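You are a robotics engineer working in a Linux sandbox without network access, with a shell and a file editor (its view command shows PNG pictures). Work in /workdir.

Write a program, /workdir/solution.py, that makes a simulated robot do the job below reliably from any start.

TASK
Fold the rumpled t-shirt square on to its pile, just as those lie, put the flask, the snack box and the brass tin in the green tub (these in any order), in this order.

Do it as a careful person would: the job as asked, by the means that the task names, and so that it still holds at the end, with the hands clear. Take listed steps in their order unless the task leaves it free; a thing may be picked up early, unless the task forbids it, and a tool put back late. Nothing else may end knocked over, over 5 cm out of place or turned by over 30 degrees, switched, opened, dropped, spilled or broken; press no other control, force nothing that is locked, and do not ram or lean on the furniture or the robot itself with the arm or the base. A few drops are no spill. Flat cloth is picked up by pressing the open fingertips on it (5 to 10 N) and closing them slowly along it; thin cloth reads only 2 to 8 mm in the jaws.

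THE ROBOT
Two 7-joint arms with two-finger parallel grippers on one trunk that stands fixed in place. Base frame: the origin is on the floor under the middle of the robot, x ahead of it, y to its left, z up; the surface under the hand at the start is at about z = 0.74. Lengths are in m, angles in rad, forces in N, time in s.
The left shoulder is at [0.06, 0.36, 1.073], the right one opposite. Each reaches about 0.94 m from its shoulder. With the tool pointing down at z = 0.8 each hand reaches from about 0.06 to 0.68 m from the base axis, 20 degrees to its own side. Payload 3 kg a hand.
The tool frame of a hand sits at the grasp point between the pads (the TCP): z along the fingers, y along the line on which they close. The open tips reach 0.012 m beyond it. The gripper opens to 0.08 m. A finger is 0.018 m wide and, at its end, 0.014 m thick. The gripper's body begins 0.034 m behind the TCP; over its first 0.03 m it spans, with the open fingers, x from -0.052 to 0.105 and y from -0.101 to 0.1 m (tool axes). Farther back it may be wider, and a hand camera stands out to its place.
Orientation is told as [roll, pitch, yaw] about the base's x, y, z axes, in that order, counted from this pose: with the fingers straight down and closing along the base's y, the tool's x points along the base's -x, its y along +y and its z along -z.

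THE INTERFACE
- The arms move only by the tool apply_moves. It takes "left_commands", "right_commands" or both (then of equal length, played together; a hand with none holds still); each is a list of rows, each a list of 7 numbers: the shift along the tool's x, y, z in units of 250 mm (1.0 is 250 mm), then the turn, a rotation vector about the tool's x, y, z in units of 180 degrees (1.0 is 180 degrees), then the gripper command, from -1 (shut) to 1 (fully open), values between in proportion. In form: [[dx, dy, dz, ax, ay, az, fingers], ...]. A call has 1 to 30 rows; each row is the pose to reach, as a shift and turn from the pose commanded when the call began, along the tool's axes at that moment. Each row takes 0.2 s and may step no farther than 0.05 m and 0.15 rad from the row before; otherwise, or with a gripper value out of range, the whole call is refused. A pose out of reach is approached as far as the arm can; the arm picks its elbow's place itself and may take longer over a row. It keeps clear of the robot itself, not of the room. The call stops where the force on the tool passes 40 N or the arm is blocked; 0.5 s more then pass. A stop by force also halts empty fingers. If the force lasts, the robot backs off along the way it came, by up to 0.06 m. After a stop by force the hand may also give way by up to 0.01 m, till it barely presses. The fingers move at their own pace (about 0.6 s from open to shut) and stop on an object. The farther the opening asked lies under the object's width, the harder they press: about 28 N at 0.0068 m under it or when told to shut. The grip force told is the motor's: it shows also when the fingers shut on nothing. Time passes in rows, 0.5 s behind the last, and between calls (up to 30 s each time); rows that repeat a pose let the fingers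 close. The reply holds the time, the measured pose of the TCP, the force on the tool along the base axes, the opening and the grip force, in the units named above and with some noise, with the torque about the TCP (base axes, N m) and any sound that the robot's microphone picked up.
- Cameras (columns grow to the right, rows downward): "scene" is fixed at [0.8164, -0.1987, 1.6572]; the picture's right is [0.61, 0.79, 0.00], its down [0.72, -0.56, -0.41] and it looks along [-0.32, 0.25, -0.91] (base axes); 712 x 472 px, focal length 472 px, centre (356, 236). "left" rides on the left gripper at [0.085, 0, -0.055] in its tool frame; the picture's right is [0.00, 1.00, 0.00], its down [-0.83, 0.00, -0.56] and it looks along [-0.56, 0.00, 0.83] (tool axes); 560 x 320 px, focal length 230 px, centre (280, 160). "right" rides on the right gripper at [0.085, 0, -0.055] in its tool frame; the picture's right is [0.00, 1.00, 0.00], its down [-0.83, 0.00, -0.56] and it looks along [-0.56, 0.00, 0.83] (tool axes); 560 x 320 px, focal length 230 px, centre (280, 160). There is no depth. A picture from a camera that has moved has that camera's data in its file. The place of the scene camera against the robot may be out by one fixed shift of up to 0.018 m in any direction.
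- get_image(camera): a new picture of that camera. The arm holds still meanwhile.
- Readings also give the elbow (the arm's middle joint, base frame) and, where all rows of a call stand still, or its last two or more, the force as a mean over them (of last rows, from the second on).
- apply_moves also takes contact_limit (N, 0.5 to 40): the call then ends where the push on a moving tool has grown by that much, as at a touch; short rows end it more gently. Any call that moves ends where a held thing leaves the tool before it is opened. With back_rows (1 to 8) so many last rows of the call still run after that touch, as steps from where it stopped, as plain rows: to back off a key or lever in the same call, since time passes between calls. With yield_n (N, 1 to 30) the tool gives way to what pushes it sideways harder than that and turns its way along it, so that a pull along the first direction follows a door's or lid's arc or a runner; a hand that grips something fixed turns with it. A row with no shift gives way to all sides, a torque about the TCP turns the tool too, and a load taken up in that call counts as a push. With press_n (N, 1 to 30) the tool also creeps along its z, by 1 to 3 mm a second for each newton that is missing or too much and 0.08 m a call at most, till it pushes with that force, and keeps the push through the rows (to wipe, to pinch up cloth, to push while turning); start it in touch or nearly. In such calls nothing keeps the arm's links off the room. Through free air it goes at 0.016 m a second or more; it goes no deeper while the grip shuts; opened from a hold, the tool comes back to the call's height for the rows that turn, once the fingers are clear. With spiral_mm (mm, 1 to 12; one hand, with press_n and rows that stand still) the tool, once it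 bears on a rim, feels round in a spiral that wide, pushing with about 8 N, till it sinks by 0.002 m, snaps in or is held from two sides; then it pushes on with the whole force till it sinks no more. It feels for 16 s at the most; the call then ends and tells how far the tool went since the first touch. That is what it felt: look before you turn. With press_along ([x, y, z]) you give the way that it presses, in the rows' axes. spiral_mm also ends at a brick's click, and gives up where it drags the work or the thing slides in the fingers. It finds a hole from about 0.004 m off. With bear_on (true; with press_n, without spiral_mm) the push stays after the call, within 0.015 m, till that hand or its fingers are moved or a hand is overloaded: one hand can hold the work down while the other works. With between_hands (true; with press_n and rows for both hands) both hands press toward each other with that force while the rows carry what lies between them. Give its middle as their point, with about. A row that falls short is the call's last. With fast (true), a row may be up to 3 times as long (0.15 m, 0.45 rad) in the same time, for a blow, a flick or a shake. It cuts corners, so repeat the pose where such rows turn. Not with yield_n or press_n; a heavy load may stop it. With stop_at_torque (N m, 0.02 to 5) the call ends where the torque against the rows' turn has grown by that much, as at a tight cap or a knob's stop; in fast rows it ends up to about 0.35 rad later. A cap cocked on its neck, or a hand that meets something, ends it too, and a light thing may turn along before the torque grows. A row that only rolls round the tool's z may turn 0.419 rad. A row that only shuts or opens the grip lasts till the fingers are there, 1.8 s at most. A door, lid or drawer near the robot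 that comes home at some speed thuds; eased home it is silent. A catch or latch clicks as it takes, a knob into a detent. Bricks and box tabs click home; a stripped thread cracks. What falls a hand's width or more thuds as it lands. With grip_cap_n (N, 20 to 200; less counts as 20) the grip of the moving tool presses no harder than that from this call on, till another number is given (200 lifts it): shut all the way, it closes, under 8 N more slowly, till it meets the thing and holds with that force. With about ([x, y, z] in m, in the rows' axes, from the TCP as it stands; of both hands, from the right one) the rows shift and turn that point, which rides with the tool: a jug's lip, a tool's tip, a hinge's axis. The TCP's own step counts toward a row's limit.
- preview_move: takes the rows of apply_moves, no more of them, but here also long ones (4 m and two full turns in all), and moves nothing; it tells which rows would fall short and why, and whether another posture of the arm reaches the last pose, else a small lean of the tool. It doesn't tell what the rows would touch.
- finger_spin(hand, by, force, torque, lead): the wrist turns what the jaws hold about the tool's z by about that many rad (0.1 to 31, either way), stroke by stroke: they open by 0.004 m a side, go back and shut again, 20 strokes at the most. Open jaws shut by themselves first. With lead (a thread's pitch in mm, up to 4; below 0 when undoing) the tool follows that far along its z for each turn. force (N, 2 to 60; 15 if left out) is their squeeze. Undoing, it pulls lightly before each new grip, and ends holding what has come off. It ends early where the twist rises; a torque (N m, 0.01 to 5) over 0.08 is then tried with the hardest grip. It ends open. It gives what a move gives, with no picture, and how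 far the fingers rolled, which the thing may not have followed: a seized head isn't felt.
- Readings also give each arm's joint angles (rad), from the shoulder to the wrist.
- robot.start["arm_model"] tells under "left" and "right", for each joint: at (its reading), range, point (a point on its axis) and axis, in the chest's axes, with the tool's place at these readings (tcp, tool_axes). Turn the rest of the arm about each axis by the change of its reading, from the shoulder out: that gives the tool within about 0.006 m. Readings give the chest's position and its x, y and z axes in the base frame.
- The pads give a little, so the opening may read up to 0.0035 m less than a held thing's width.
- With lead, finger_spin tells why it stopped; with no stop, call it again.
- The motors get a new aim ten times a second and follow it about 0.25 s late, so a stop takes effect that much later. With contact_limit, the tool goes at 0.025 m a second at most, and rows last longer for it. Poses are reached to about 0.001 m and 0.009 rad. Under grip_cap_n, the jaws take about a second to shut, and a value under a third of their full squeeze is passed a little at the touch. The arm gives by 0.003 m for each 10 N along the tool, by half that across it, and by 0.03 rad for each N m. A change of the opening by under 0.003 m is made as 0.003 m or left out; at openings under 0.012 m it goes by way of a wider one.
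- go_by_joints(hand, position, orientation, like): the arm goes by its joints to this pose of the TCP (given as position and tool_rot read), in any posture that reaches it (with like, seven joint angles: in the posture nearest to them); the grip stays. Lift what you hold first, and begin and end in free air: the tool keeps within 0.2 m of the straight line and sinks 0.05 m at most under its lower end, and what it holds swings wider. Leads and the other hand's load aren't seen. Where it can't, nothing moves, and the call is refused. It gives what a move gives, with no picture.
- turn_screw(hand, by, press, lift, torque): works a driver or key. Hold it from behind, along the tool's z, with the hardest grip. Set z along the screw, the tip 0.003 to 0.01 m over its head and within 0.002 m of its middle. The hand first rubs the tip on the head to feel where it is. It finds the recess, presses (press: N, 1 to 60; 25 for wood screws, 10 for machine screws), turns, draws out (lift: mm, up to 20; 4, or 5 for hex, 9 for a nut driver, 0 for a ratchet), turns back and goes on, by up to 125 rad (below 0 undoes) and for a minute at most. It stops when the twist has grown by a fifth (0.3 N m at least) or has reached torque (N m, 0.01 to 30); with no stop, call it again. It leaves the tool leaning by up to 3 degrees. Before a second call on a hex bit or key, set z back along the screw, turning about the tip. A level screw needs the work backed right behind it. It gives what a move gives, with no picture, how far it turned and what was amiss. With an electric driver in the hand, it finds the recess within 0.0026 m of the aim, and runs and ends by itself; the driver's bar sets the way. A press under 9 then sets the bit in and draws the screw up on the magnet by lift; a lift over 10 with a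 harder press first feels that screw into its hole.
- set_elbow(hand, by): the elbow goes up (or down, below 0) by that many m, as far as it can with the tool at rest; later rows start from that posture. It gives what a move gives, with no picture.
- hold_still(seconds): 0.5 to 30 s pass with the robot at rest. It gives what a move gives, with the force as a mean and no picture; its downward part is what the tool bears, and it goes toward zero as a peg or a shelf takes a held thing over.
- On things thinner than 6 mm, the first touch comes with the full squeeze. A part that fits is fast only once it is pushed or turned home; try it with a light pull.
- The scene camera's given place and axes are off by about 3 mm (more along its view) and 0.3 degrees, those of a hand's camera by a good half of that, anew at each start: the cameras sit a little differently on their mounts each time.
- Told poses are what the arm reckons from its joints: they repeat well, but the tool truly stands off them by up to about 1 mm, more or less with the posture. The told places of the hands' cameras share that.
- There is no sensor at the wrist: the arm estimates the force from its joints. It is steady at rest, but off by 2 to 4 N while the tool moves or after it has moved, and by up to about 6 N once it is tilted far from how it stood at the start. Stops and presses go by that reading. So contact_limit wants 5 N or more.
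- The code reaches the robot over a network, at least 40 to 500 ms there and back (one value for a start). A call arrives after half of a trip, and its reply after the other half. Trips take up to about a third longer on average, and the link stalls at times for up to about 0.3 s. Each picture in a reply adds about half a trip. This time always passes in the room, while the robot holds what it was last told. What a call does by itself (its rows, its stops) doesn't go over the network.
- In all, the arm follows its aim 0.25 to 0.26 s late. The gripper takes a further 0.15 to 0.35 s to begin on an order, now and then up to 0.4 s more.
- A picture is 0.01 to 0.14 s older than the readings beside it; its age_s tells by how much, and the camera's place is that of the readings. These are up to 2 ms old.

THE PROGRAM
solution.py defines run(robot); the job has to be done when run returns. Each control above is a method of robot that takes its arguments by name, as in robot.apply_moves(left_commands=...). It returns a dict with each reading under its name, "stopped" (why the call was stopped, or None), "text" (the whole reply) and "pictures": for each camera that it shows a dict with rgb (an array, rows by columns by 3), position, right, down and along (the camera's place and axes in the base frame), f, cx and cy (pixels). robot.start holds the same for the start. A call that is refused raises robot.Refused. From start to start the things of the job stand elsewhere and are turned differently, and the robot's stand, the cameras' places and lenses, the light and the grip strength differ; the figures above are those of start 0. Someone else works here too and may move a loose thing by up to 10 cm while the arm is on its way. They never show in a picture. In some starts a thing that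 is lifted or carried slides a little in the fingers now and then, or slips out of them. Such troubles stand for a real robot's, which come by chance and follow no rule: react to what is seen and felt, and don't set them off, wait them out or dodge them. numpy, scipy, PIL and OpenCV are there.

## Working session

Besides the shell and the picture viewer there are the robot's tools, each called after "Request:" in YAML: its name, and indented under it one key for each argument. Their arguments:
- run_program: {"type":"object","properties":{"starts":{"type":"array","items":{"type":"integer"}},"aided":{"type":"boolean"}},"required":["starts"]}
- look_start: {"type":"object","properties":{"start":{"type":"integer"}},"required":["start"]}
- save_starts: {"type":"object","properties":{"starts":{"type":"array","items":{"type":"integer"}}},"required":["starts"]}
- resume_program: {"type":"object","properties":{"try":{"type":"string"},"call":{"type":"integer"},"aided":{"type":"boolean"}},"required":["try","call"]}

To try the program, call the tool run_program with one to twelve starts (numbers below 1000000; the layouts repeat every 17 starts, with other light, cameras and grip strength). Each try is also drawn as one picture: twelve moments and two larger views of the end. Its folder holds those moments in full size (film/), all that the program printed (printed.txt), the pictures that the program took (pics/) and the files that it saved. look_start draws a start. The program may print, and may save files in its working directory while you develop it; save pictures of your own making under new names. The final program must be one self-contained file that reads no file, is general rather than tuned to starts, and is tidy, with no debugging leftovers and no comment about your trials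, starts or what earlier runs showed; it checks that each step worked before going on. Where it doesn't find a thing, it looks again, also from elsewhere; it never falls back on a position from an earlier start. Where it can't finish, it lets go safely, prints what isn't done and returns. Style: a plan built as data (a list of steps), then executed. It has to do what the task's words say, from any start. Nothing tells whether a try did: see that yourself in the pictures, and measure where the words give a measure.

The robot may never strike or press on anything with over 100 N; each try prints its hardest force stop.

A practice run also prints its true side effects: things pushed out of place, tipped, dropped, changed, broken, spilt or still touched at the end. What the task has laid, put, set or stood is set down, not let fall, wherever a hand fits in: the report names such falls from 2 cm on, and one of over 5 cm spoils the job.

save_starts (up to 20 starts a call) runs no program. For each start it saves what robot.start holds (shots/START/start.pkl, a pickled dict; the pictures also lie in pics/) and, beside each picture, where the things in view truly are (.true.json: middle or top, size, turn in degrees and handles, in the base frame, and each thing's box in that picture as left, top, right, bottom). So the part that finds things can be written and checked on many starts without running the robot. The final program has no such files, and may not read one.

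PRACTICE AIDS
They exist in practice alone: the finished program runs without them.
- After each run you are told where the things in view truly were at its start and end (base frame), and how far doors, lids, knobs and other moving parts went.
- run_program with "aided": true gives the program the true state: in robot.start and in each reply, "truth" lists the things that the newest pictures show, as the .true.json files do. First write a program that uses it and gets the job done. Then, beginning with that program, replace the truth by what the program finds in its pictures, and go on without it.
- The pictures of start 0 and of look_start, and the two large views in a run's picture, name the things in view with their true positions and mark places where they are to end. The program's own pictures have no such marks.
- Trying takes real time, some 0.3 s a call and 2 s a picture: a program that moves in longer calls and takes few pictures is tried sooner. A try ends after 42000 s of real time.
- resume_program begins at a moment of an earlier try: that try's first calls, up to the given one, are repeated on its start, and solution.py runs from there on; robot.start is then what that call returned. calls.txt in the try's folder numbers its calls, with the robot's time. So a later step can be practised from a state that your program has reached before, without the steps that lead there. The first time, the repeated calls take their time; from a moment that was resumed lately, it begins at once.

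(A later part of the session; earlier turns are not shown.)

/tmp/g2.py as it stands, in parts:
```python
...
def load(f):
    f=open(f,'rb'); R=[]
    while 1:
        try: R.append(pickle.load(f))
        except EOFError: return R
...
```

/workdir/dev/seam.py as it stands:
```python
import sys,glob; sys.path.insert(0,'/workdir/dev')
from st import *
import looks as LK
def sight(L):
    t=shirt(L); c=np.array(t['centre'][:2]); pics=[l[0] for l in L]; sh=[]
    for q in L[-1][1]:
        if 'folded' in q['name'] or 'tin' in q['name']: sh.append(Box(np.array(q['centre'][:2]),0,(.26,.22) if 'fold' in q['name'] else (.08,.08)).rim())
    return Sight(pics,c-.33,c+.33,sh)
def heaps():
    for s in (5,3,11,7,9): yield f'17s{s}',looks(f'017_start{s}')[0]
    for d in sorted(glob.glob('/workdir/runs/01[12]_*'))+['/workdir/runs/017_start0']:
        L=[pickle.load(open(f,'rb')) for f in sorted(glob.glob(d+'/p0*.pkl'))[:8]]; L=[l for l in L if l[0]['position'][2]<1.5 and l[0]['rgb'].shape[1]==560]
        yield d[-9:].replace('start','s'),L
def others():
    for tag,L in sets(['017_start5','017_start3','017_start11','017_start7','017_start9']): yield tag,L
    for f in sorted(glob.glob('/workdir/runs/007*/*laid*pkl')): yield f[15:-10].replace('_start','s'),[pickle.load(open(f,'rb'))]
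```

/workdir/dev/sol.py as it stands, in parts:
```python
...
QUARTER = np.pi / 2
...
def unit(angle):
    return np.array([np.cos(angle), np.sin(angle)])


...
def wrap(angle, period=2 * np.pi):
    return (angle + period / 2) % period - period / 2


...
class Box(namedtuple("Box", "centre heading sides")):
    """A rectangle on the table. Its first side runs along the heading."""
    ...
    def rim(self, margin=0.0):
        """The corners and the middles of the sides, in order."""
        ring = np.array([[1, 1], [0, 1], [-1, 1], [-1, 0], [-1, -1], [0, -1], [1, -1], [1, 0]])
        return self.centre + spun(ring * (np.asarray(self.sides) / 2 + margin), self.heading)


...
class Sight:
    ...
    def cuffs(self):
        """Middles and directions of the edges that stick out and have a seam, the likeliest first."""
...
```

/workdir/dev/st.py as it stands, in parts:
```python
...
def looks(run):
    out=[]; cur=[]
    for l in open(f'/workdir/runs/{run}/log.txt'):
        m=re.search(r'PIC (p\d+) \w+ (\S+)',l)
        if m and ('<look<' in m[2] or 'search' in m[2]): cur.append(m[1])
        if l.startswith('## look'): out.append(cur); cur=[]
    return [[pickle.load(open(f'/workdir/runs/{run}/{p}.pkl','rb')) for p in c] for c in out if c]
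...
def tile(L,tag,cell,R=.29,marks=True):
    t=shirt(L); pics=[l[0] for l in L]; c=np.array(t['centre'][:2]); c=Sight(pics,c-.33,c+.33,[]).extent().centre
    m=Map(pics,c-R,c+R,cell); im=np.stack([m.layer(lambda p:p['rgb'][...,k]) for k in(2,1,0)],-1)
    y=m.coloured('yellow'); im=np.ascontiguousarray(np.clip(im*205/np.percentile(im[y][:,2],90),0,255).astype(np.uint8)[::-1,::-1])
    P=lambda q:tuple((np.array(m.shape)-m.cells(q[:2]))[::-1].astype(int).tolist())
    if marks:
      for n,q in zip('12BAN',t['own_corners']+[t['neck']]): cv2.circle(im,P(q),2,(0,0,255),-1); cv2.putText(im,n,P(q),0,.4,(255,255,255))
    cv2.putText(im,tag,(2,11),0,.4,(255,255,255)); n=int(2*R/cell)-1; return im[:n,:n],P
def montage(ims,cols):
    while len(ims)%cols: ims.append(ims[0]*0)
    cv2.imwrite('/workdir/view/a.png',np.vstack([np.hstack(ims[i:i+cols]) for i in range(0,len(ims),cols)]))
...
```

View /workdir/view/a.png

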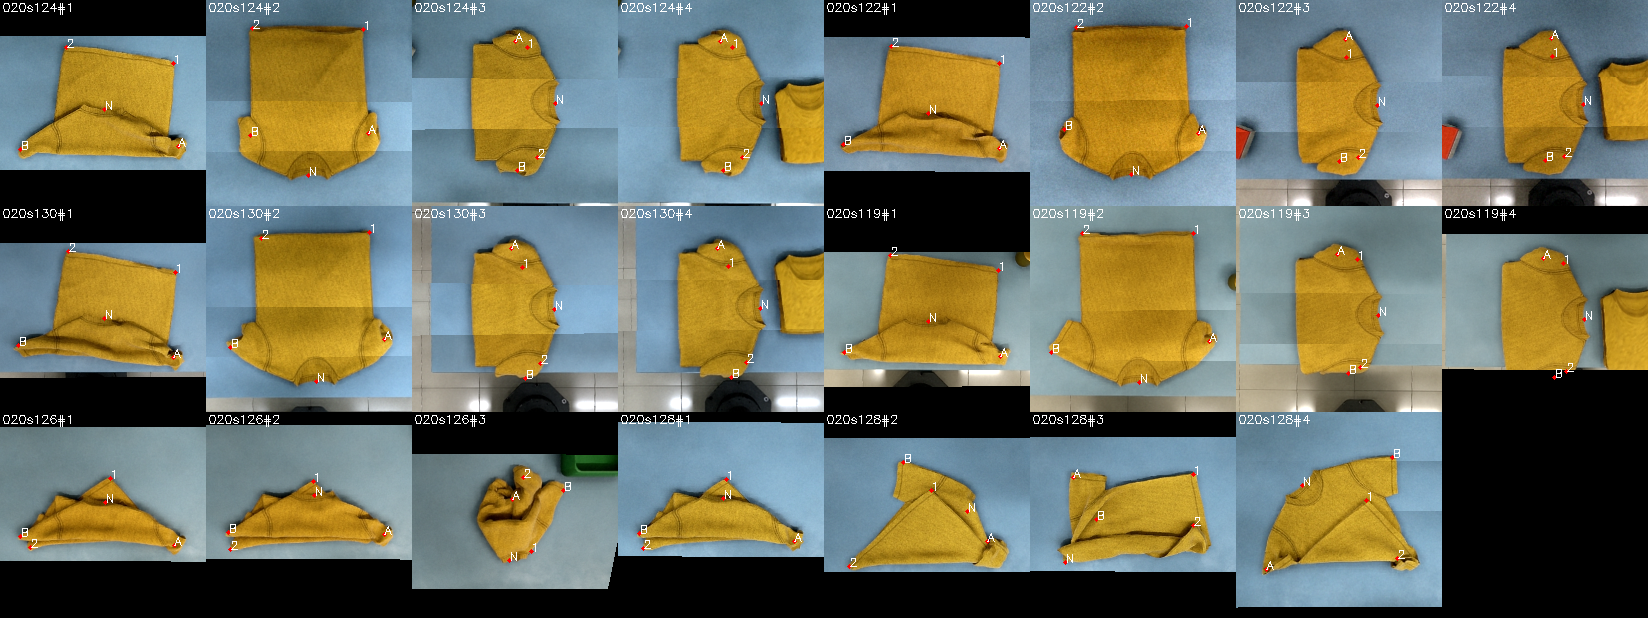

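```bash
cd /workdir; cat dev/pv.py; for s in 124 119; do sed -n '/STEP fold the shirt/,/STEP put the tub/p' runs/020_start$s/log.txt | cut -c1-260 | head -48; done; ls runs/020_start124/film
```

```text
import sys,pickle,cv2,numpy as np
# pv.py scale cols run idx[:x0,y0,x1,y1] ...   raw pictures -> view/a.png
sc,cols=float(sys.argv[1]),int(sys.argv[2]); ims=[]; crop=None
for a in sys.argv[3:]:
    if '_start' in a: run=a; continue
    if a.startswith('c'): crop=list(map(int,a[1:].split(','))) if len(a)>1 else None; continue
    im=pickle.load(open(f'/workdir/runs/{run}/p{int(a):03d}.pkl','rb'))[0]['rgb'][:,:,::-1]
    if crop: im=im[crop[1]:crop[3],crop[0]:crop[2]]
    im=np.clip(im*min(2,110/max(1,im.mean())),0,255).astype(np.uint8)
    im=cv2.resize(im,None,fx=sc,fy=sc,interpolation=cv2.INTER_CUBIC if sc>1 else cv2.INTER_AREA); cv2.putText(im,run.replace('_start','s')+' '+a,(3,12),0,.4,(0,0,255)); ims.append(im)
H=max(i.shape[0] for i in ims);W=max(i.shape[1] for i in ims); o=np.zeros(((len(ims)+cols-1)//cols*H,cols*W,3),np.uint8)
for k,i in enumerate(ims): o[k//cols*H:k//cols*H+i.shape[0],k%cols*W:k%cols*W+i.shape[1]]=i
cv2.imwrite('/workdir/view/a.png',o)
## STEP fold the shirt on to the pile
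  choice 0.2 {'left': [0.0, -0.43, -0.0]}
210 t=498.1/3355 go_home<begin 5 |r 0.500 -0.341 1.031 F-2 1 0.4 w79.7 g0
211 t=501.4/3361 swing_out<begin 9 |l 0.499 0.341 1.030 F-0 0 1.1 w79.8 g0
212 t=503.1/3365 take_posture<enter 1 |l 0.500 0.340 1.030 F-1 -1 1.3 w79.8 g0
213 t=505.2/3369 enter<begin 7 |l 0.588 0.109 1.094 F-2 1 0.2 w79.8 g0
214 PIC p037 left look_down<look<_l
  choice 0.8 {'left': [-3.14, 0.43, 0.0]}
215 t=507.9/3376 go_home<begin 7 |l 0.499 0.341 1.029 F-1 -2 0.8 w79.8 g0
216 t=513.4/3386 take_posture<enter 24 |l 0.500 0.340 1.030 F-1 0 0.3 w79.8 g0
217 t=515.9/3391 enter<begin 9 |l 0.339 0.109 1.155 F-1 -1 0.5 w79.8 g0
218 PIC p038 left look_down<look<_l
219 t=518.3/3395 look_down<look 7 |l 0.619 0.109 1.155 F-2 0 -0.1 w79.8 g0
220 PIC p039 left look_down<look<_l
## look down=True (0.690 0.080 0.745) (0.382 0.052 0.748) (0.345 0.107 0.741) (0.706 0.114 0.741) (0.533 0.000 0.742) 0.773
  # fit ('DBL', [0.537, 0.014], np.float64(1.61), np.float64(0.941), 'area 0.079')
  choice 0.0 {'left': [-3.14, 0.43, 0.0]}
221 t=521.3/3400 go_home<begin 8 |l 0.499 0.340 1.030 F-0 -0 0.6 w79.8 g0
222 t=522.5/3403 take_posture<enter J |l 0.500 0.340 1.030 F-1 -0 1.4 w79.8 g0
223 t=525.0/3407 enter<begin 8 |l 0.481 0.043 0.958 F-3 -1 1.2 w79.8 g0
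224 PIC p040 left look_down<face_up<fold_onto_pile
  # collar 0.064 [0.537, 0.008]
  choice 5.1 {'left': [-1.53, 0.0, -0.0], 'right': [1.61, -0.01, 0.15]}
225 t=530.1/3417 go_home<begin 8 |l 0.499 0.340 1.030 F-2 -1 -0.4 w79.8 g0
226 t=532.9/3422 take_posture<enter J |l 0.500 0.340 1.030 F-2 0 0.1 w79.8 g0
227 t=538.4/3431 take_posture<enter J |r 0.500 -0.340 1.030 F-2 0 2.0 w79.7 g0
228 t=542.1/3437 enter<begin 14 |l 0.621 0.217 0.826 F-1 0 0.2 w30.6 g0 |r 0.629 0.058 0.828 F-1 -0 0.9 w29.8 g0
  # preview every row is in reach
230 t=544.8/3459 pinch<g 5 |l 0.621 0.217 0.757 F-1 -0 4.0 w28.8 g0 |r 0.629 0.057 0.758 F-2 2 3.2 w29.8 g0
231 t=545.8/3470 pinch<g 1 |l 0.621 0.217 0.757 F-1 0 5.3 w28.8 g0 |r 0.630 0.057 0.757 F-2 1 4.5 w29.8 g0
232 t=546.8/3482 pinch<g 1 |l 0.621 0.217 0.757 F-2 0 7.8 w28.8 g0 |r 0.630 0.058 0.757 F-2 0 7.0 w29.8 g0
233 t=552.5/3566 pinch<g 1 |l 0.622 0.217 0.757 F-1 1 5.7 w2.4 g14 |r 0.629 0.058 0.757 F-2 1 5.9 w4.0 g10
  # pinch True
234 t=558.7/3654 lift<handle 27 |l 0.367 -0.021 1.156 F-2 0 -1.2 w2.2 g14 |r 0.533 -0.006 1.156 F-0 1 0.7 w3.8 g10
235 t=567.9/3807 lay<g 30 |l 0.377 -0.141 0.886 F-2 1 0.4 w2.2 g14 |r 0.543 -0.127 0.886 F-0 -0 0.1 w3.8 g10
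236 t=569.5/3845 lay<g 4 |l 0.370 -0.055 0.823 F-2 -1 0.2 w2.2 g14 |r 0.536 -0.042 0.823 F-1 -1 0.2 w3.8 g10
237 t=570.8/3873 lay<g 1 |l 0.370 -0.055 0.823 F-2 -1 0.0 w20.3 g0 |r 0.536 -0.041 0.823 F-1 -1 0.9 w19.8 g0
238 t=572.8/3895 lay<g 6 |l 0.366 -0.015 0.883 F-2 -0 -1.0 w20.3 g0 |r 0.533 -0.001 0.883 F-0 1 -1.2 w19.8 g0
239 t=575.9/3901 lay<g 7 |l 0.434 0.132 1.006 F-2 -0 0.6 w20.3 g0 |r 0.510 -0.244 1.007 F-1 1 -0.2 w19.8 g0
  # lay True
## STEP put the pile back
  choice 4.0 {'right': [1.62, 0.01, -0.25]}
240 t=578.2/3906 go_home<begin 6 |l 0.500 0.341 1.030 F-2 0 -0.7 w20.3 g0 |r 0.500 -0.340 1.030 F-1 1 0.5 w19.8 g0
241 t=583.3/3918 take_posture<enter J |r 0.500 -0.340 1.030 F-2 0 0.0 w19.8 g0
242 t=586.6/3925 enter<begin 12 |r 0.476 0.002 0.834 F-1 0 0.4 w80.0 g0
243 t=590.2/3932 slide_pile<put_pile_back 2 |r 0.476 0.002 0.763 F-1 1 1.6 w80.0 g0
244 t=592.6/3954 slide_pile<put_pile_back 7 |r 0.477 -0.043 0.764 F-3 2 2.9 w79.8 g0
245 t=595.1/4007 slide_pile<put_pile_back 21 |r 0.481 -0.186 0.765 F-2 0 -0.4 w80.0 g0 !! ['stopped in row 9 (right hand): the force on the tool passed its limit at 40 N (the reading']
## STEP fold the shirt on to the pile
  choice 0.0 {'left': [-3.14, 0.43, 0.0]}
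243 t=556.0/3439 go_home<begin 7 |r 0.499 -0.339 1.030 F2 2 -0.4 w79.9 g0
244 t=556.8/3440 take_posture<enter 1 |l 0.500 0.340 1.030 F0 0 1.8 w79.9 g0
245 t=558.8/3443 enter<begin 7 |l 0.570 0.116 1.095 F-1 1 1.1 w79.9 g0
246 PIC p043 left look_down<look<_l
## look down=True (0.747 0.065 0.745) (0.444 0.058 0.729) (0.428 0.092 0.650) (0.760 0.121 0.743) (0.591 0.007 0.742) 0.773
  # fit ('DBL', [0.6, 0.019], np.float64(1.62), np.float64(0.944), 'area 0.068')
  choice 0.0 {'left': [-3.14, 0.43, 0.0]}
247 t=561.9/3448 go_home<begin 7 |l 0.500 0.339 1.030 F2 1 1.3 w79.9 g0
248 t=563.5/3450 take_posture<enter 1 |l 0.500 0.340 1.030 F2 -0 1.0 w79.9 g0
249 t=565.8/3453 enter<begin 8 |l 0.544 0.049 0.958 F0 1 2.5 w79.9 g0
250 PIC p044 left look_down<face_up<fold_onto_pile
  # collar 0.071 [0.594, 0.013]
  choice 5.4 {'left': [-1.52, 0.0, -0.0], 'right': [1.62, -0.0, 0.0]}
251 t=570.8/3463 go_home<begin 8 |l 0.500 0.340 1.031 F2 1 0.3 w79.9 g0
252 t=573.5/3467 take_posture<enter J |l 0.500 0.340 1.030 F1 -1 2.5 w79.9 g0
253 t=576.9/3471 take_posture<enter J |r 0.500 -0.340 1.030 F0 0 -0.9 w79.9 g0
254 t=580.4/3475 enter<begin 14 |l 0.678 0.220 0.827 F2 1 2.0 w30.3 g0 |r 0.684 0.066 0.827 F2 0 -1.0 w30.3 g0
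  # preview every row is in reach
256 t=582.1/3488 pinch<g 5 |l 0.678 0.220 0.758 F1 -1 3.4 w30.3 g0 |r 0.684 0.067 0.758 F-0 -2 4.3 w30.3 g0
257 t=583.0/3500 pinch<g 1 |l 0.679 0.220 0.757 F-0 -1 6.1 w30.3 g0 |r 0.684 0.067 0.758 F-1 -2 5.4 w30.3 g0
258 t=588.6/3592 pinch<g 1 |l 0.679 0.220 0.757 F-1 -0 5.1 w2.7 g6 |r 0.684 0.067 0.758 F1 -0 4.8 w3.7 g9
  # pinch True
259 t=594.6/3672 lift<handle 27 |l 0.455 -0.016 1.156 F3 2 1.5 w2.4 g6 |r 0.617 -0.010 1.157 F0 -0 -1.0 w3.7 g10
260 t=604.2/3814 lay<g 30 |l 0.459 -0.137 0.886 F2 1 4.0 w2.4 g6 |r 0.624 -0.130 0.886 F1 1 -0.8 w3.4 g9
261 t=605.6/3847 lay<g 4 |l 0.456 -0.050 0.823 F1 0 2.1 w2.4 g6 |r 0.620 -0.044 0.823 F1 1 1.2 w3.4 g10
262 t=606.8/3870 lay<g 1 |l 0.456 -0.050 0.823 F1 2 2.2 w20.4 g0 |r 0.620 -0.043 0.823 F1 2 0.9 w19.4 g0
263 t=608.6/3889 lay<g 6 |l 0.455 -0.010 0.882 F3 2 1.7 w20.4 g0 |r 0.617 -0.004 0.882 F0 2 -1.1 w19.4 g0
264 t=612.2/3896 lay<g 7 |l 0.480 0.145 1.006 F3 0 1.1 w20.4 g0 |r 0.543 -0.233 1.006 F1 1 -1.9 w19.4 g0
  # lay True
## STEP put the pile back
  choice 4.0 {'right': [1.61, 0.01, -0.25]}
265 t=614.9/3901 go_home<begin 6 |l 0.500 0.340 1.030 F1 -1 0.6 w20.4 g0 |r 0.500 -0.339 1.030 F1 0 0.2 w19.4 g0
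266 t=619.4/3912 take_posture<enter J |r 0.501 -0.340 1.030 F-1 1 -0.4 w19.4 g0
267 t=622.4/3919 enter<begin 12 |r 0.530 -0.001 0.834 F-0 1 -0.4 w79.6 g0
268 t=625.9/3926 slide_pile<put_pile_back 2 |r 0.531 -0.002 0.763 F0 0 0.4 w79.6 g0
269 t=627.9/3948 slide_pile<put_pile_back 7 |r 0.542 -0.045 0.763 F1 2 -0.3 w79.6 g0
270 t=633.9/4076 slide_pile<put_pile_back 27 |r 0.665 -0.552 0.763 F-0 1 -0.3 w79.6 g0
271 t=635.2/4097 slide_pile<put_pile_back 3 |r 0.659 -0.528 0.834 F1 0 1.5 w79.6 g0
  choice 0.0 {'right': [1.57, -0.0, -0.43]}
272 t=638.2/4102 go_home<begin 10 |r 0.500 -0.340 1.030 F0 -1 0.6 w79.6 g0
273 t=639.5/4106 take_posture<enter J |r 0.500 -0.340 1.030 F0 -0 -0.1 w79.6 g0
274 t=641.9/4111 enter<begin 9 |r 0.689 -0.601 1.072 F-0 -0 -0.2 w79.6 g0
275 PIC p045 right look_down<see<g
  choice 2.8 {'right': [3.14, 0.43, -0.0]}
276 t=644.7/4117 go_home<begin 9 |r 0.500 -0.339 1.030 F1 -1 0.5 w79.6 g0
277 t=647.4/4122 take_posture<enter J |r 0.500 -0.339 1.030 F0 0 0.3 w79.6 g0
00_0s.png
01_39s.png
02_62s.png
03_103s.png
04_150s.png
05_195s.png
06_275s.png
07_343s.png
08_485s.png
09_670s.png
10_745s.png
11_850s.png
```

View /workdir/runs/020_start124/film.png

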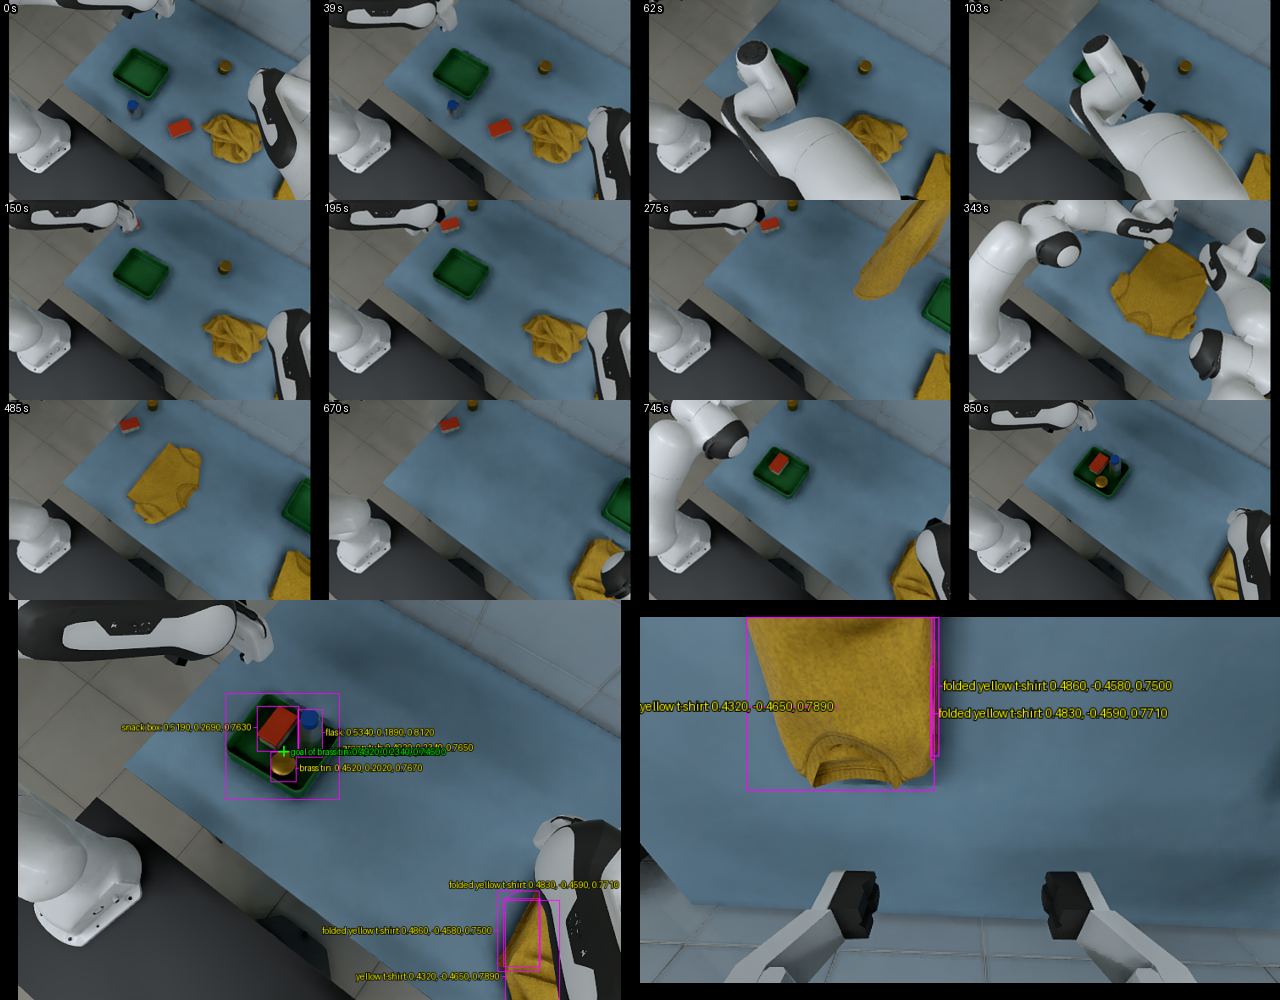

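```bash
cd /workdir; for s in 124 122 130 119; do sed -n '/STEP put the pile back/,/STEP put the tub/p' runs/020_start$s/log.txt | grep PIC | head -3| tr '\n' ' '; echo; done; f(){ sed -n '/STEP put the pile back/,/STEP put the tub/p' runs/020_start$1/log.txt | grep PIC | head -3 | sed 's/.*PIC p0*\([0-9]*\).*/\1/' | tr '\n' ' '; }; python3 dev/pv.py 1 3 020_start124 $(f 124) 020_start122 $(f 122) 020_start130 $(f 130) 020_start119 $(f 119)
```

```text
250 PIC p041 right look_down<see<g 254 PIC p042 right look_down<see<g 256 PIC p043 right look_down<see<g 
251 PIC p041 right look_down<see<g 255 PIC p042 right look_down<see<g 257 PIC p043 right look_down<see<g 
251 PIC p041 right look_down<see<g 255 PIC p042 right look_down<see<g 257 PIC p043 right look_down<see<g 
275 PIC p045 right look_down<see<g 279 PIC p046 right look_down<see<g 281 PIC p047 right look_down<see<g 
```

View /workdir/view/a.png

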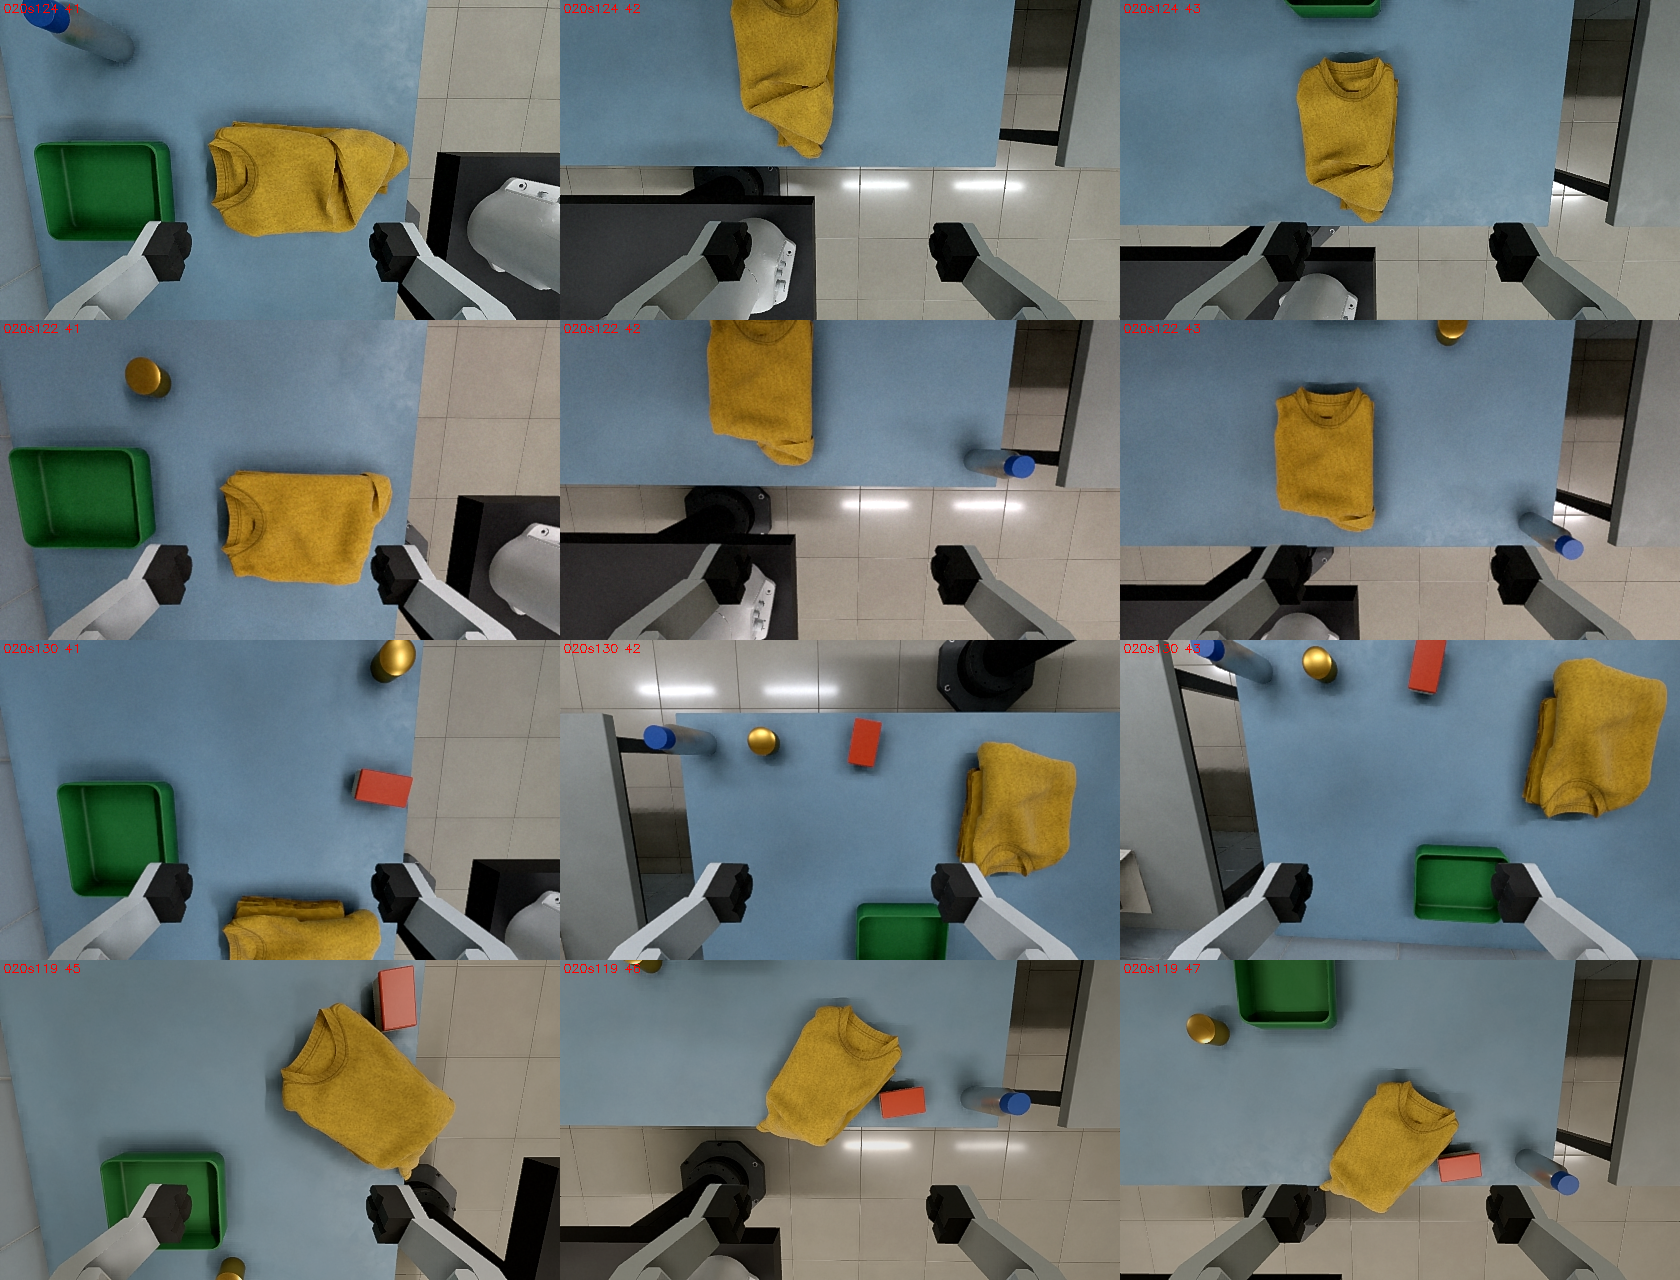

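```bash
cd /workdir; for s in 124 122 130 119; do grep '## look' runs/020_start$s/log.txt | tail -3 | cut -c8-; sed -n '/STEP spread/,/STEP put the pile back/p' runs/020_start$s/log.txt | grep -B1 '# pinch' | grep pinch\<g | tail -2 | cut -c1-200; done; sed -n '243,247p' runs/020_start124/calls.txt | cut -c1-300; sed -n '/STEP fetch/,/STEP fold/p' runs/020_start124/log.txt | grep slide_pile | cut -c1-200;  sed -n '/STEP put the pile back/,/see/p' runs/020_start130/log.txt | grep slide_pile | cut -c1-200; python3 - <<'E'
import pickle
T=pickle.load(open('/workdir/runs/020_start122/p043.pkl','rb'))[1]
for t in T:
    if 'shirt' in t['name']: print(t)
E
```

```text
 down=False (0.807 -0.180 0.742) (0.811 0.130 0.742) (0.512 0.138 0.741) (0.516 -0.193 0.741) (0.398 -0.025 0.742) 0.772
 down=True (0.690 0.080 0.745) (0.382 0.052 0.748) (0.345 0.107 0.741) (0.706 0.114 0.741) (0.533 0.000 0.742) 0.773
 down=True (0.690 0.080 0.745) (0.382 0.052 0.748) (0.345 0.107 0.741) (0.706 0.114 0.741) (0.533 0.000 0.742) 0.773
174 t=404.9/2895 pinch<g 1 |l 0.615 0.119 0.755 F-2 1 6.4 w4.3 g11 |r 0.621 -0.171 0.755 F0 1 5.3 w3.8 g31
233 t=552.5/3566 pinch<g 1 |l 0.622 0.217 0.757 F-1 1 5.7 w2.4 g14 |r 0.629 0.058 0.757 F-2 1 5.9 w4.0 g10
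 down=False (0.814 -0.180 0.742) (0.811 0.129 0.750) (0.525 0.163 0.741) (0.513 -0.212 0.741) (0.398 -0.025 0.742) 0.774
 down=True (0.644 0.089 0.742) (0.364 0.055 0.742) (0.352 0.109 0.741) (0.694 0.092 0.741) (0.510 0.002 0.742) 0.766
 down=True (0.644 0.089 0.742) (0.364 0.055 0.742) (0.352 0.109 0.741) (0.694 0.092 0.741) (0.510 0.002 0.742) 0.766
175 t=465.6/3243 pinch<g 1 |l 0.614 0.118 0.755 F-1 -1 6.3 w3.0 g5 |r 0.615 -0.172 0.754 F2 1 4.2 w3.0 g6
234 t=620.0/3755 pinch<g 1 |l 0.600 0.216 0.757 F0 -4 4.5 w5.3 g25 |r 0.602 0.056 0.758 F1 0 6.5 w3.7 g24
 down=False (0.814 -0.179 0.743) (0.797 0.122 0.742) (0.492 0.209 0.741) (0.516 -0.222 0.748) (0.396 -0.031 0.742) 0.766
 down=True (0.649 0.091 0.741) (0.379 0.042 0.742) (0.338 0.084 0.686) (0.700 0.122 0.753) (0.530 0.003 0.742) 0.779
 down=True (0.649 0.091 0.741) (0.379 0.042 0.742) (0.338 0.084 0.686) (0.700 0.122 0.753) (0.530 0.003 0.742) 0.779
174 t=430.4/3074 pinch<g 1 |l 0.615 0.118 0.755 F-0 0 5.7 w3.9 g36 |r 0.621 -0.171 0.754 F-0 0 4.6 w2.2 g12
234 t=581.1/3676 pinch<g 1 |l 0.628 0.220 0.756 F-0 2 5.8 w3.1 g36 |r 0.631 0.059 0.758 F0 -1 9.3 w4.2 g11
 down=False (0.908 -0.177 0.742) (0.907 0.133 0.742) (0.573 0.219 0.744) (0.606 -0.223 0.743) (0.489 -0.026 0.742) 0.767
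 down=True (0.747 0.065 0.745) (0.444 0.058 0.729) (0.428 0.092 0.650) (0.760 0.121 0.743) (0.591 0.007 0.742) 0.773
 down=True (0.747 0.065 0.745) (0.444 0.058 0.729) (0.428 0.092 0.650) (0.760 0.121 0.743) (0.591 0.007 0.742) 0.773
193 t=443.6/3088 pinch<g 1 |l 0.709 0.126 0.755 F0 -0 8.4 w3.1 g4 |r 0.715 -0.170 0.757 F-2 -1 5.6 w4.1 g8
258 t=588.6/3592 pinch<g 1 |l 0.679 0.220 0.757 F-1 -0 5.1 w2.7 g6 |r 0.684 0.067 0.758 F1 -0 4.8 w3.7 g9
243 590.2 s apply_moves
244 592.6 s apply_moves
245 595.1 s apply_moves
246 597.0 s apply_moves
247 599.3 s apply_moves
202 t=482.5/3310 slide_pile<fetch_pile 2 |r 0.491 -0.687 0.763 F-3 0 2.2 w79.7 g0
203 t=484.6/3317 slide_pile<fetch_pile 7 |r 0.491 -0.642 0.763 F-2 1 1.2 w79.7 g0
204 t=489.6/3335 slide_pile<fetch_pile 21 |r 0.490 -0.235 0.762 F-2 0 0.4 w79.7 g0
205 t=491.1/3339 slide_pile<fetch_pile 3 |r 0.490 -0.261 0.834 F-2 1 0.9 w79.7 g0
244 t=619.7/4098 slide_pile<put_pile_back 2 |r 0.569 0.001 0.762 F1 -2 1.4 w79.8 g0
245 t=622.0/4119 slide_pile<put_pile_back 7 |r 0.571 -0.043 0.764 F1 2 2.0 w79.8 g0
246 t=624.6/4184 slide_pile<put_pile_back 28 |r 0.574 -0.196 0.766 F2 -1 -0.1 w79.8 g0 !! ['stopped in row 10 (right hand): the force on the tool passed its limit at 40 N (the readin']
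247 t=625.9/4238 slide_pile<put_pile_back 11 |r 0.576 -0.252 0.768 F2 0 -0.3 w79.8 g0 !! ['stopped in row 3 (right hand): the force on the tool passed its limit at 58 N (the reading']
{'name': 'yellow t-shirt', 'centre': [0.48, -0.469, 0.792], 'corners': [[0.625, -0.544, 0.789], [0.614, -0.38, 0.804], [0.411, -0.372, 0.796], [0.357, -0.539, 0.767]], 'top_z': 0.826, 'own_corners': [[0.461, -0.531, 0.79], [0.401, -0.434, 0.744], [0.521, -0.395, 0.783], [0.541, -0.496, 0.794]], 'lies_open': 0.31, 'neck': [0.625, -0.474, 0.783]}
{'name': 'folded yellow t-shirt', 'centre': [0.53, -0.46, 0.75], 'size': [0.189, 0.229, 0.021], 'yaw': -91.0, 'tilt': 0, 'foot_top_z': [0.738, 0.762]}
```

```bash
cd /workdir; f(){ grep -E 'PIC.*catch' runs/020_start$1/log.txt | head -3 | sed 's/.*PIC p0*\([0-9]*\).*/\1/' | tr '\n' ' '; }; A=""; for s in 124 122 130 119 126 128; do A="$A 020_start$s $(f $s)"; sed -n '/STEP spread/,/# lay/p' runs/020_start$s/log.txt | grep -E 'choice|pinch<|catch<|lift<|lowest' | tail -14 | grep -vE 'take_post' | cut -c1-130 | grep -B1 -E 'lift<|lowest|w[0-9]\.' | cut -d' ' -f3- | tr '\n' ';'; echo; done; python3 dev/pv.py 1.3 6 c180,0,380,230 $A
```

```text
pinch<g 1 |r 0.570 -0.323 0.756 F-4 0 7.6 w30.4 g0;pinch<g 1 |r 0.570 -0.323 0.756 F-2 1 7.9 w4.3 g32;lift<hang_and_spread 23 |r 0.556 -0.121 1.476 F-2 0 0.2 w4.2 g32;--;p025 left catch<g<hang_and_spread;# lowest [0.562, -0.092, 1.034];catch<g 14 |l 0.561 -0.092 1.053 F-4 2 -1.7 w41.8 g0;catch<g 1 |l 0.561 -0.092 1.053 F-4 3 -2.3 w2.6 g32;
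pinch<g 1 |r 0.709 -0.331 0.756 F-1 1 2.5 w30.1 g0;pinch<g 1 |r 0.710 -0.331 0.757 F0 -1 4.1 w4.6 g25;lift<hang_and_spread 22 |r 0.555 -0.122 1.477 F-1 0 -2.0 w4.1 g25;--;p025 left catch<g<hang_and_spread;# lowest [0.563, -0.084, 1.028];catch<g 14 |l 0.561 -0.085 1.045 F0 -1 -4.4 w42.1 g0;catch<g 1 |l 0.561 -0.084 1.044 F0 -1 -4.3 w4.4 g6;
pinch<g 1 |r 0.748 -0.371 0.757 F-1 -2 5.9 w30.2 g0;pinch<g 1 |r 0.748 -0.371 0.758 F1 -2 6.2 w3.9 g36;lift<hang_and_spread 26 |r 0.556 -0.122 1.476 F1 -2 0.1 w3.6 g36;--;p025 left catch<g<hang_and_spread;# lowest [0.541, -0.086, 1.026];catch<g 14 |l 0.543 -0.086 1.042 F1 2 -0.7 w42.0 g0;catch<g 1 |l 0.543 -0.086 1.042 F1 2 -0.7 w4.2 g8;
pinch<g 1 |r 0.702 -0.434 0.757 F-1 1 6.2 w29.6 g0;pinch<g 1 |r 0.702 -0.434 0.757 F0 0 4.5 w4.8 g29;lift<hang_and_spread 26 |r 0.558 -0.126 1.479 F0 -1 -1.5 w4.4 g29;--;p029 left catch<g<hang_and_spread;# lowest [0.547, -0.081, 1.031];catch<g 14 |l 0.548 -0.082 1.051 F0 -1 3.5 w42.2 g0;catch<g 1 |l 0.549 -0.082 1.051 F-0 -2 3.5 w4.8 g7;
pinch<g 1 |r 0.528 -0.479 0.757 F1 1 5.6 w30.2 g0;pinch<g 1 |r 0.528 -0.479 0.757 F3 2 4.4 w4.6 g31;lift<hang_and_spread 26 |r 0.559 -0.121 1.477 F0 1 -0.3 w4.4 g31;--;p025 left catch<g<hang_and_spread;# lowest [0.543, -0.094, 1.026];catch<g 14 |l 0.542 -0.094 1.042 F-1 -3 -0.6 w42.0 g0;catch<g 1 |l 0.542 -0.094 1.042 F-3 -3 -2.2 w3.1 g31;
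pinch<g 1 |r 0.618 -0.509 0.756 F-1 1 5.7 w29.6 g0;pinch<g 1 |r 0.618 -0.509 0.756 F2 -1 5.6 w4.8 g20;lift<hang_and_spread 26 |r 0.556 -0.122 1.476 F1 0 -1.9 w4.8 g20;--;p028 left catch<g<hang_and_spread;# lowest [0.541, -0.103, 1.028];catch<g 14 |l 0.538 -0.104 1.046 F-2 -1 2.1 w42.2 g0;catch<g 1 |l 0.538 -0.103 1.046 F-2 -2 2.1 w3.7 g20;
```

View /workdir/view/a.png

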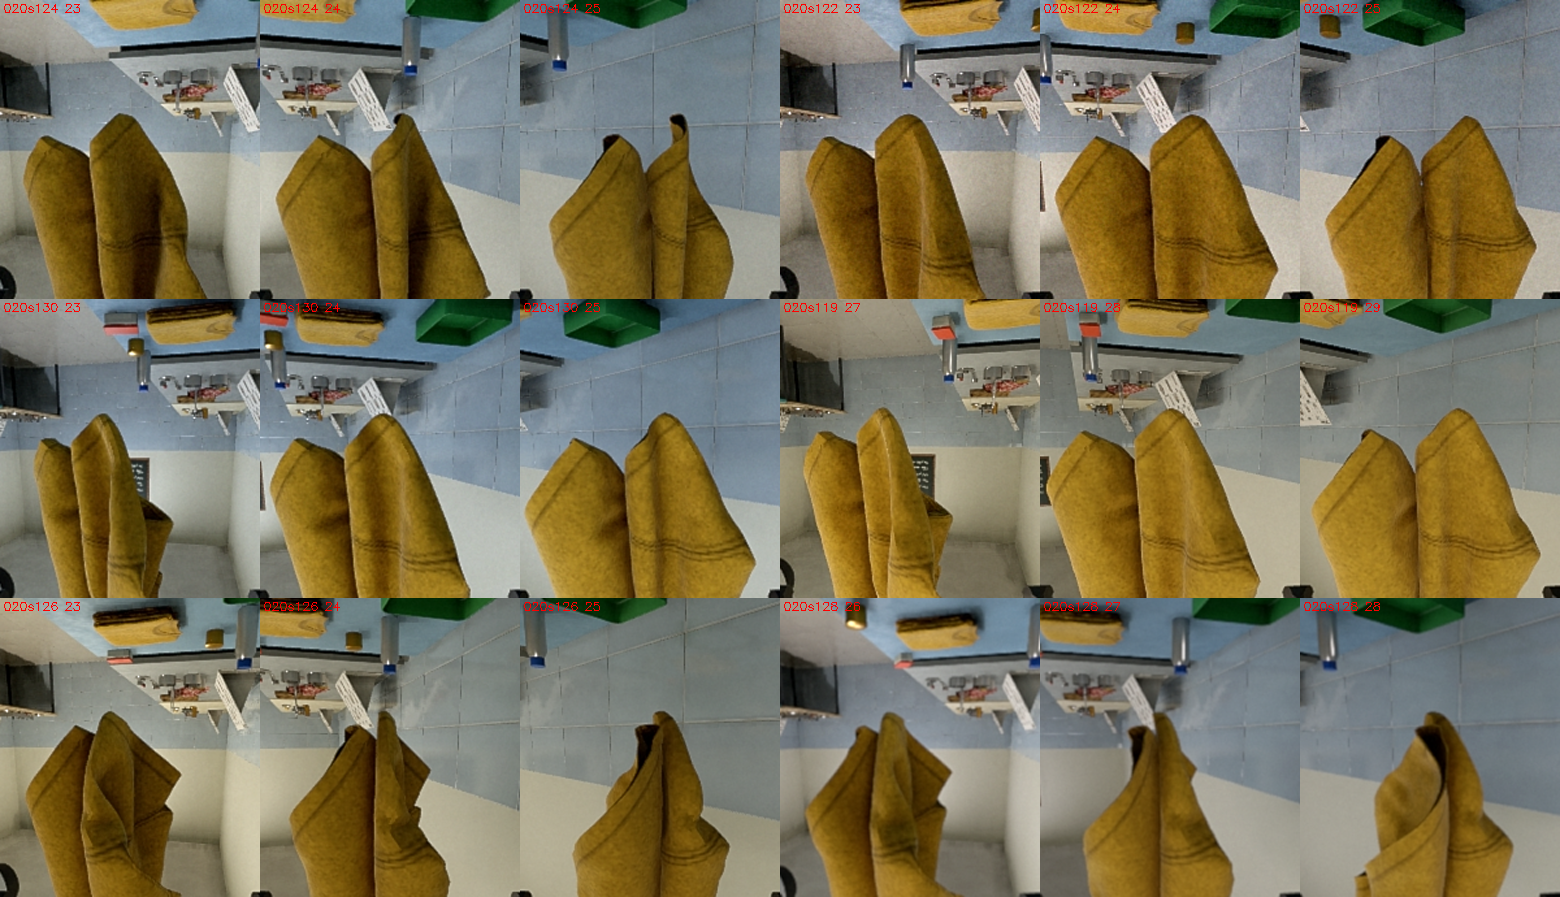

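```bash
cd /workdir; for s in 124 122 130 119 126 128; do sed -n '/STEP spread/,/# lay/p' runs/020_start$s/log.txt | grep -A1 cuffs | tail -1; done; cat > /tmp/v4.py <<'E'
import sys; sys.path.insert(0,'/workdir/dev')
from seam import *
ims=[]
for s in (124,122,130,119,126,128):
    run=f'020_start{s}'; L=looks(run)[0]; S=sight(L); im,P=tile(L,str(s),.0008,R=.17); im=im.copy()
    R=[]; f=open(f'/workdir/runs/{run}/readings.pk','rb')
    while True:
        try: R.append(pickle.load(f))
        except EOFError: break
    k=[i for i,r in enumerate(R) if r['right_position'][2]>1.45][0]; r=R[k-1]; p=np.array(r['right_position'][:2]); yaw=r['right_tool_rot'][2]
    q,d=S.cuffs()[0]; print(s,'cuff dir %.2f'%d,'closing %.2f'%wrap(yaw+QUARTER),'skew %.2f'%wrap(yaw+QUARTER-d,np.pi),np.round(r['right_tool_rot'],2),'hang yaw',np.round(R[k]['right_tool_rot'],2))
    cv2.polylines(im,[np.array([P(c) for c in Box(p,yaw,(.018,.03)).rim()])],True,(255,0,255)); cv2.arrowedLine(im,P(q),P(q+.03*unit(d)),(255,255,0))
    c=P(p); ims.append(cv2.copyMakeBorder(im,99,99,99,99,0)[c[1]:c[1]+198,c[0]:c[0]+198])
montage(ims,6)
E
python3 /tmp/v4.py
```

```text
  choice 1.1 {'right': [-0.18, 0.0, -0.0]}
  choice 1.1 {'right': [0.03, 0.0, 0.0]}
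  choice 1.7 {'right': [0.1, 0.3, 0.03]}
  choice 0.7 {'right': [-0.43, 0.0, -0.0]}
  choice 1.1 {'right': [-0.12, 0.0, -0.0]}
  choice 1.0 {'right': [-0.25, 0.0, -0.0]}
124 cuff dir -1.75 closing 1.39 skew -0.00 [ 0.   -0.   -0.18] hang yaw [ 0.17 -0.34 -0.03]
122 cuff dir -1.53 closing 1.61 skew -0.01 [ 0.   -0.    0.04] hang yaw [ 0.17 -0.34 -0.03]
130 cuff dir -1.47 closing 1.67 skew 0.00 [-0.  -0.3  0.1] hang yaw [ 0.17 -0.34 -0.03]
119 cuff dir -2.00 closing 1.14 skew -0.00 [ 0.   -0.   -0.44] hang yaw [ 0.54 -0.17 -0.05]
126 cuff dir -1.69 closing 1.45 skew -0.00 [ 0.   -0.   -0.12] hang yaw [ 0.17 -0.34 -0.03]
128 cuff dir -1.85 closing 1.32 skew 0.03 [-0.    0.   -0.25] hang yaw [ 0.18 -0.34 -0.03]
```

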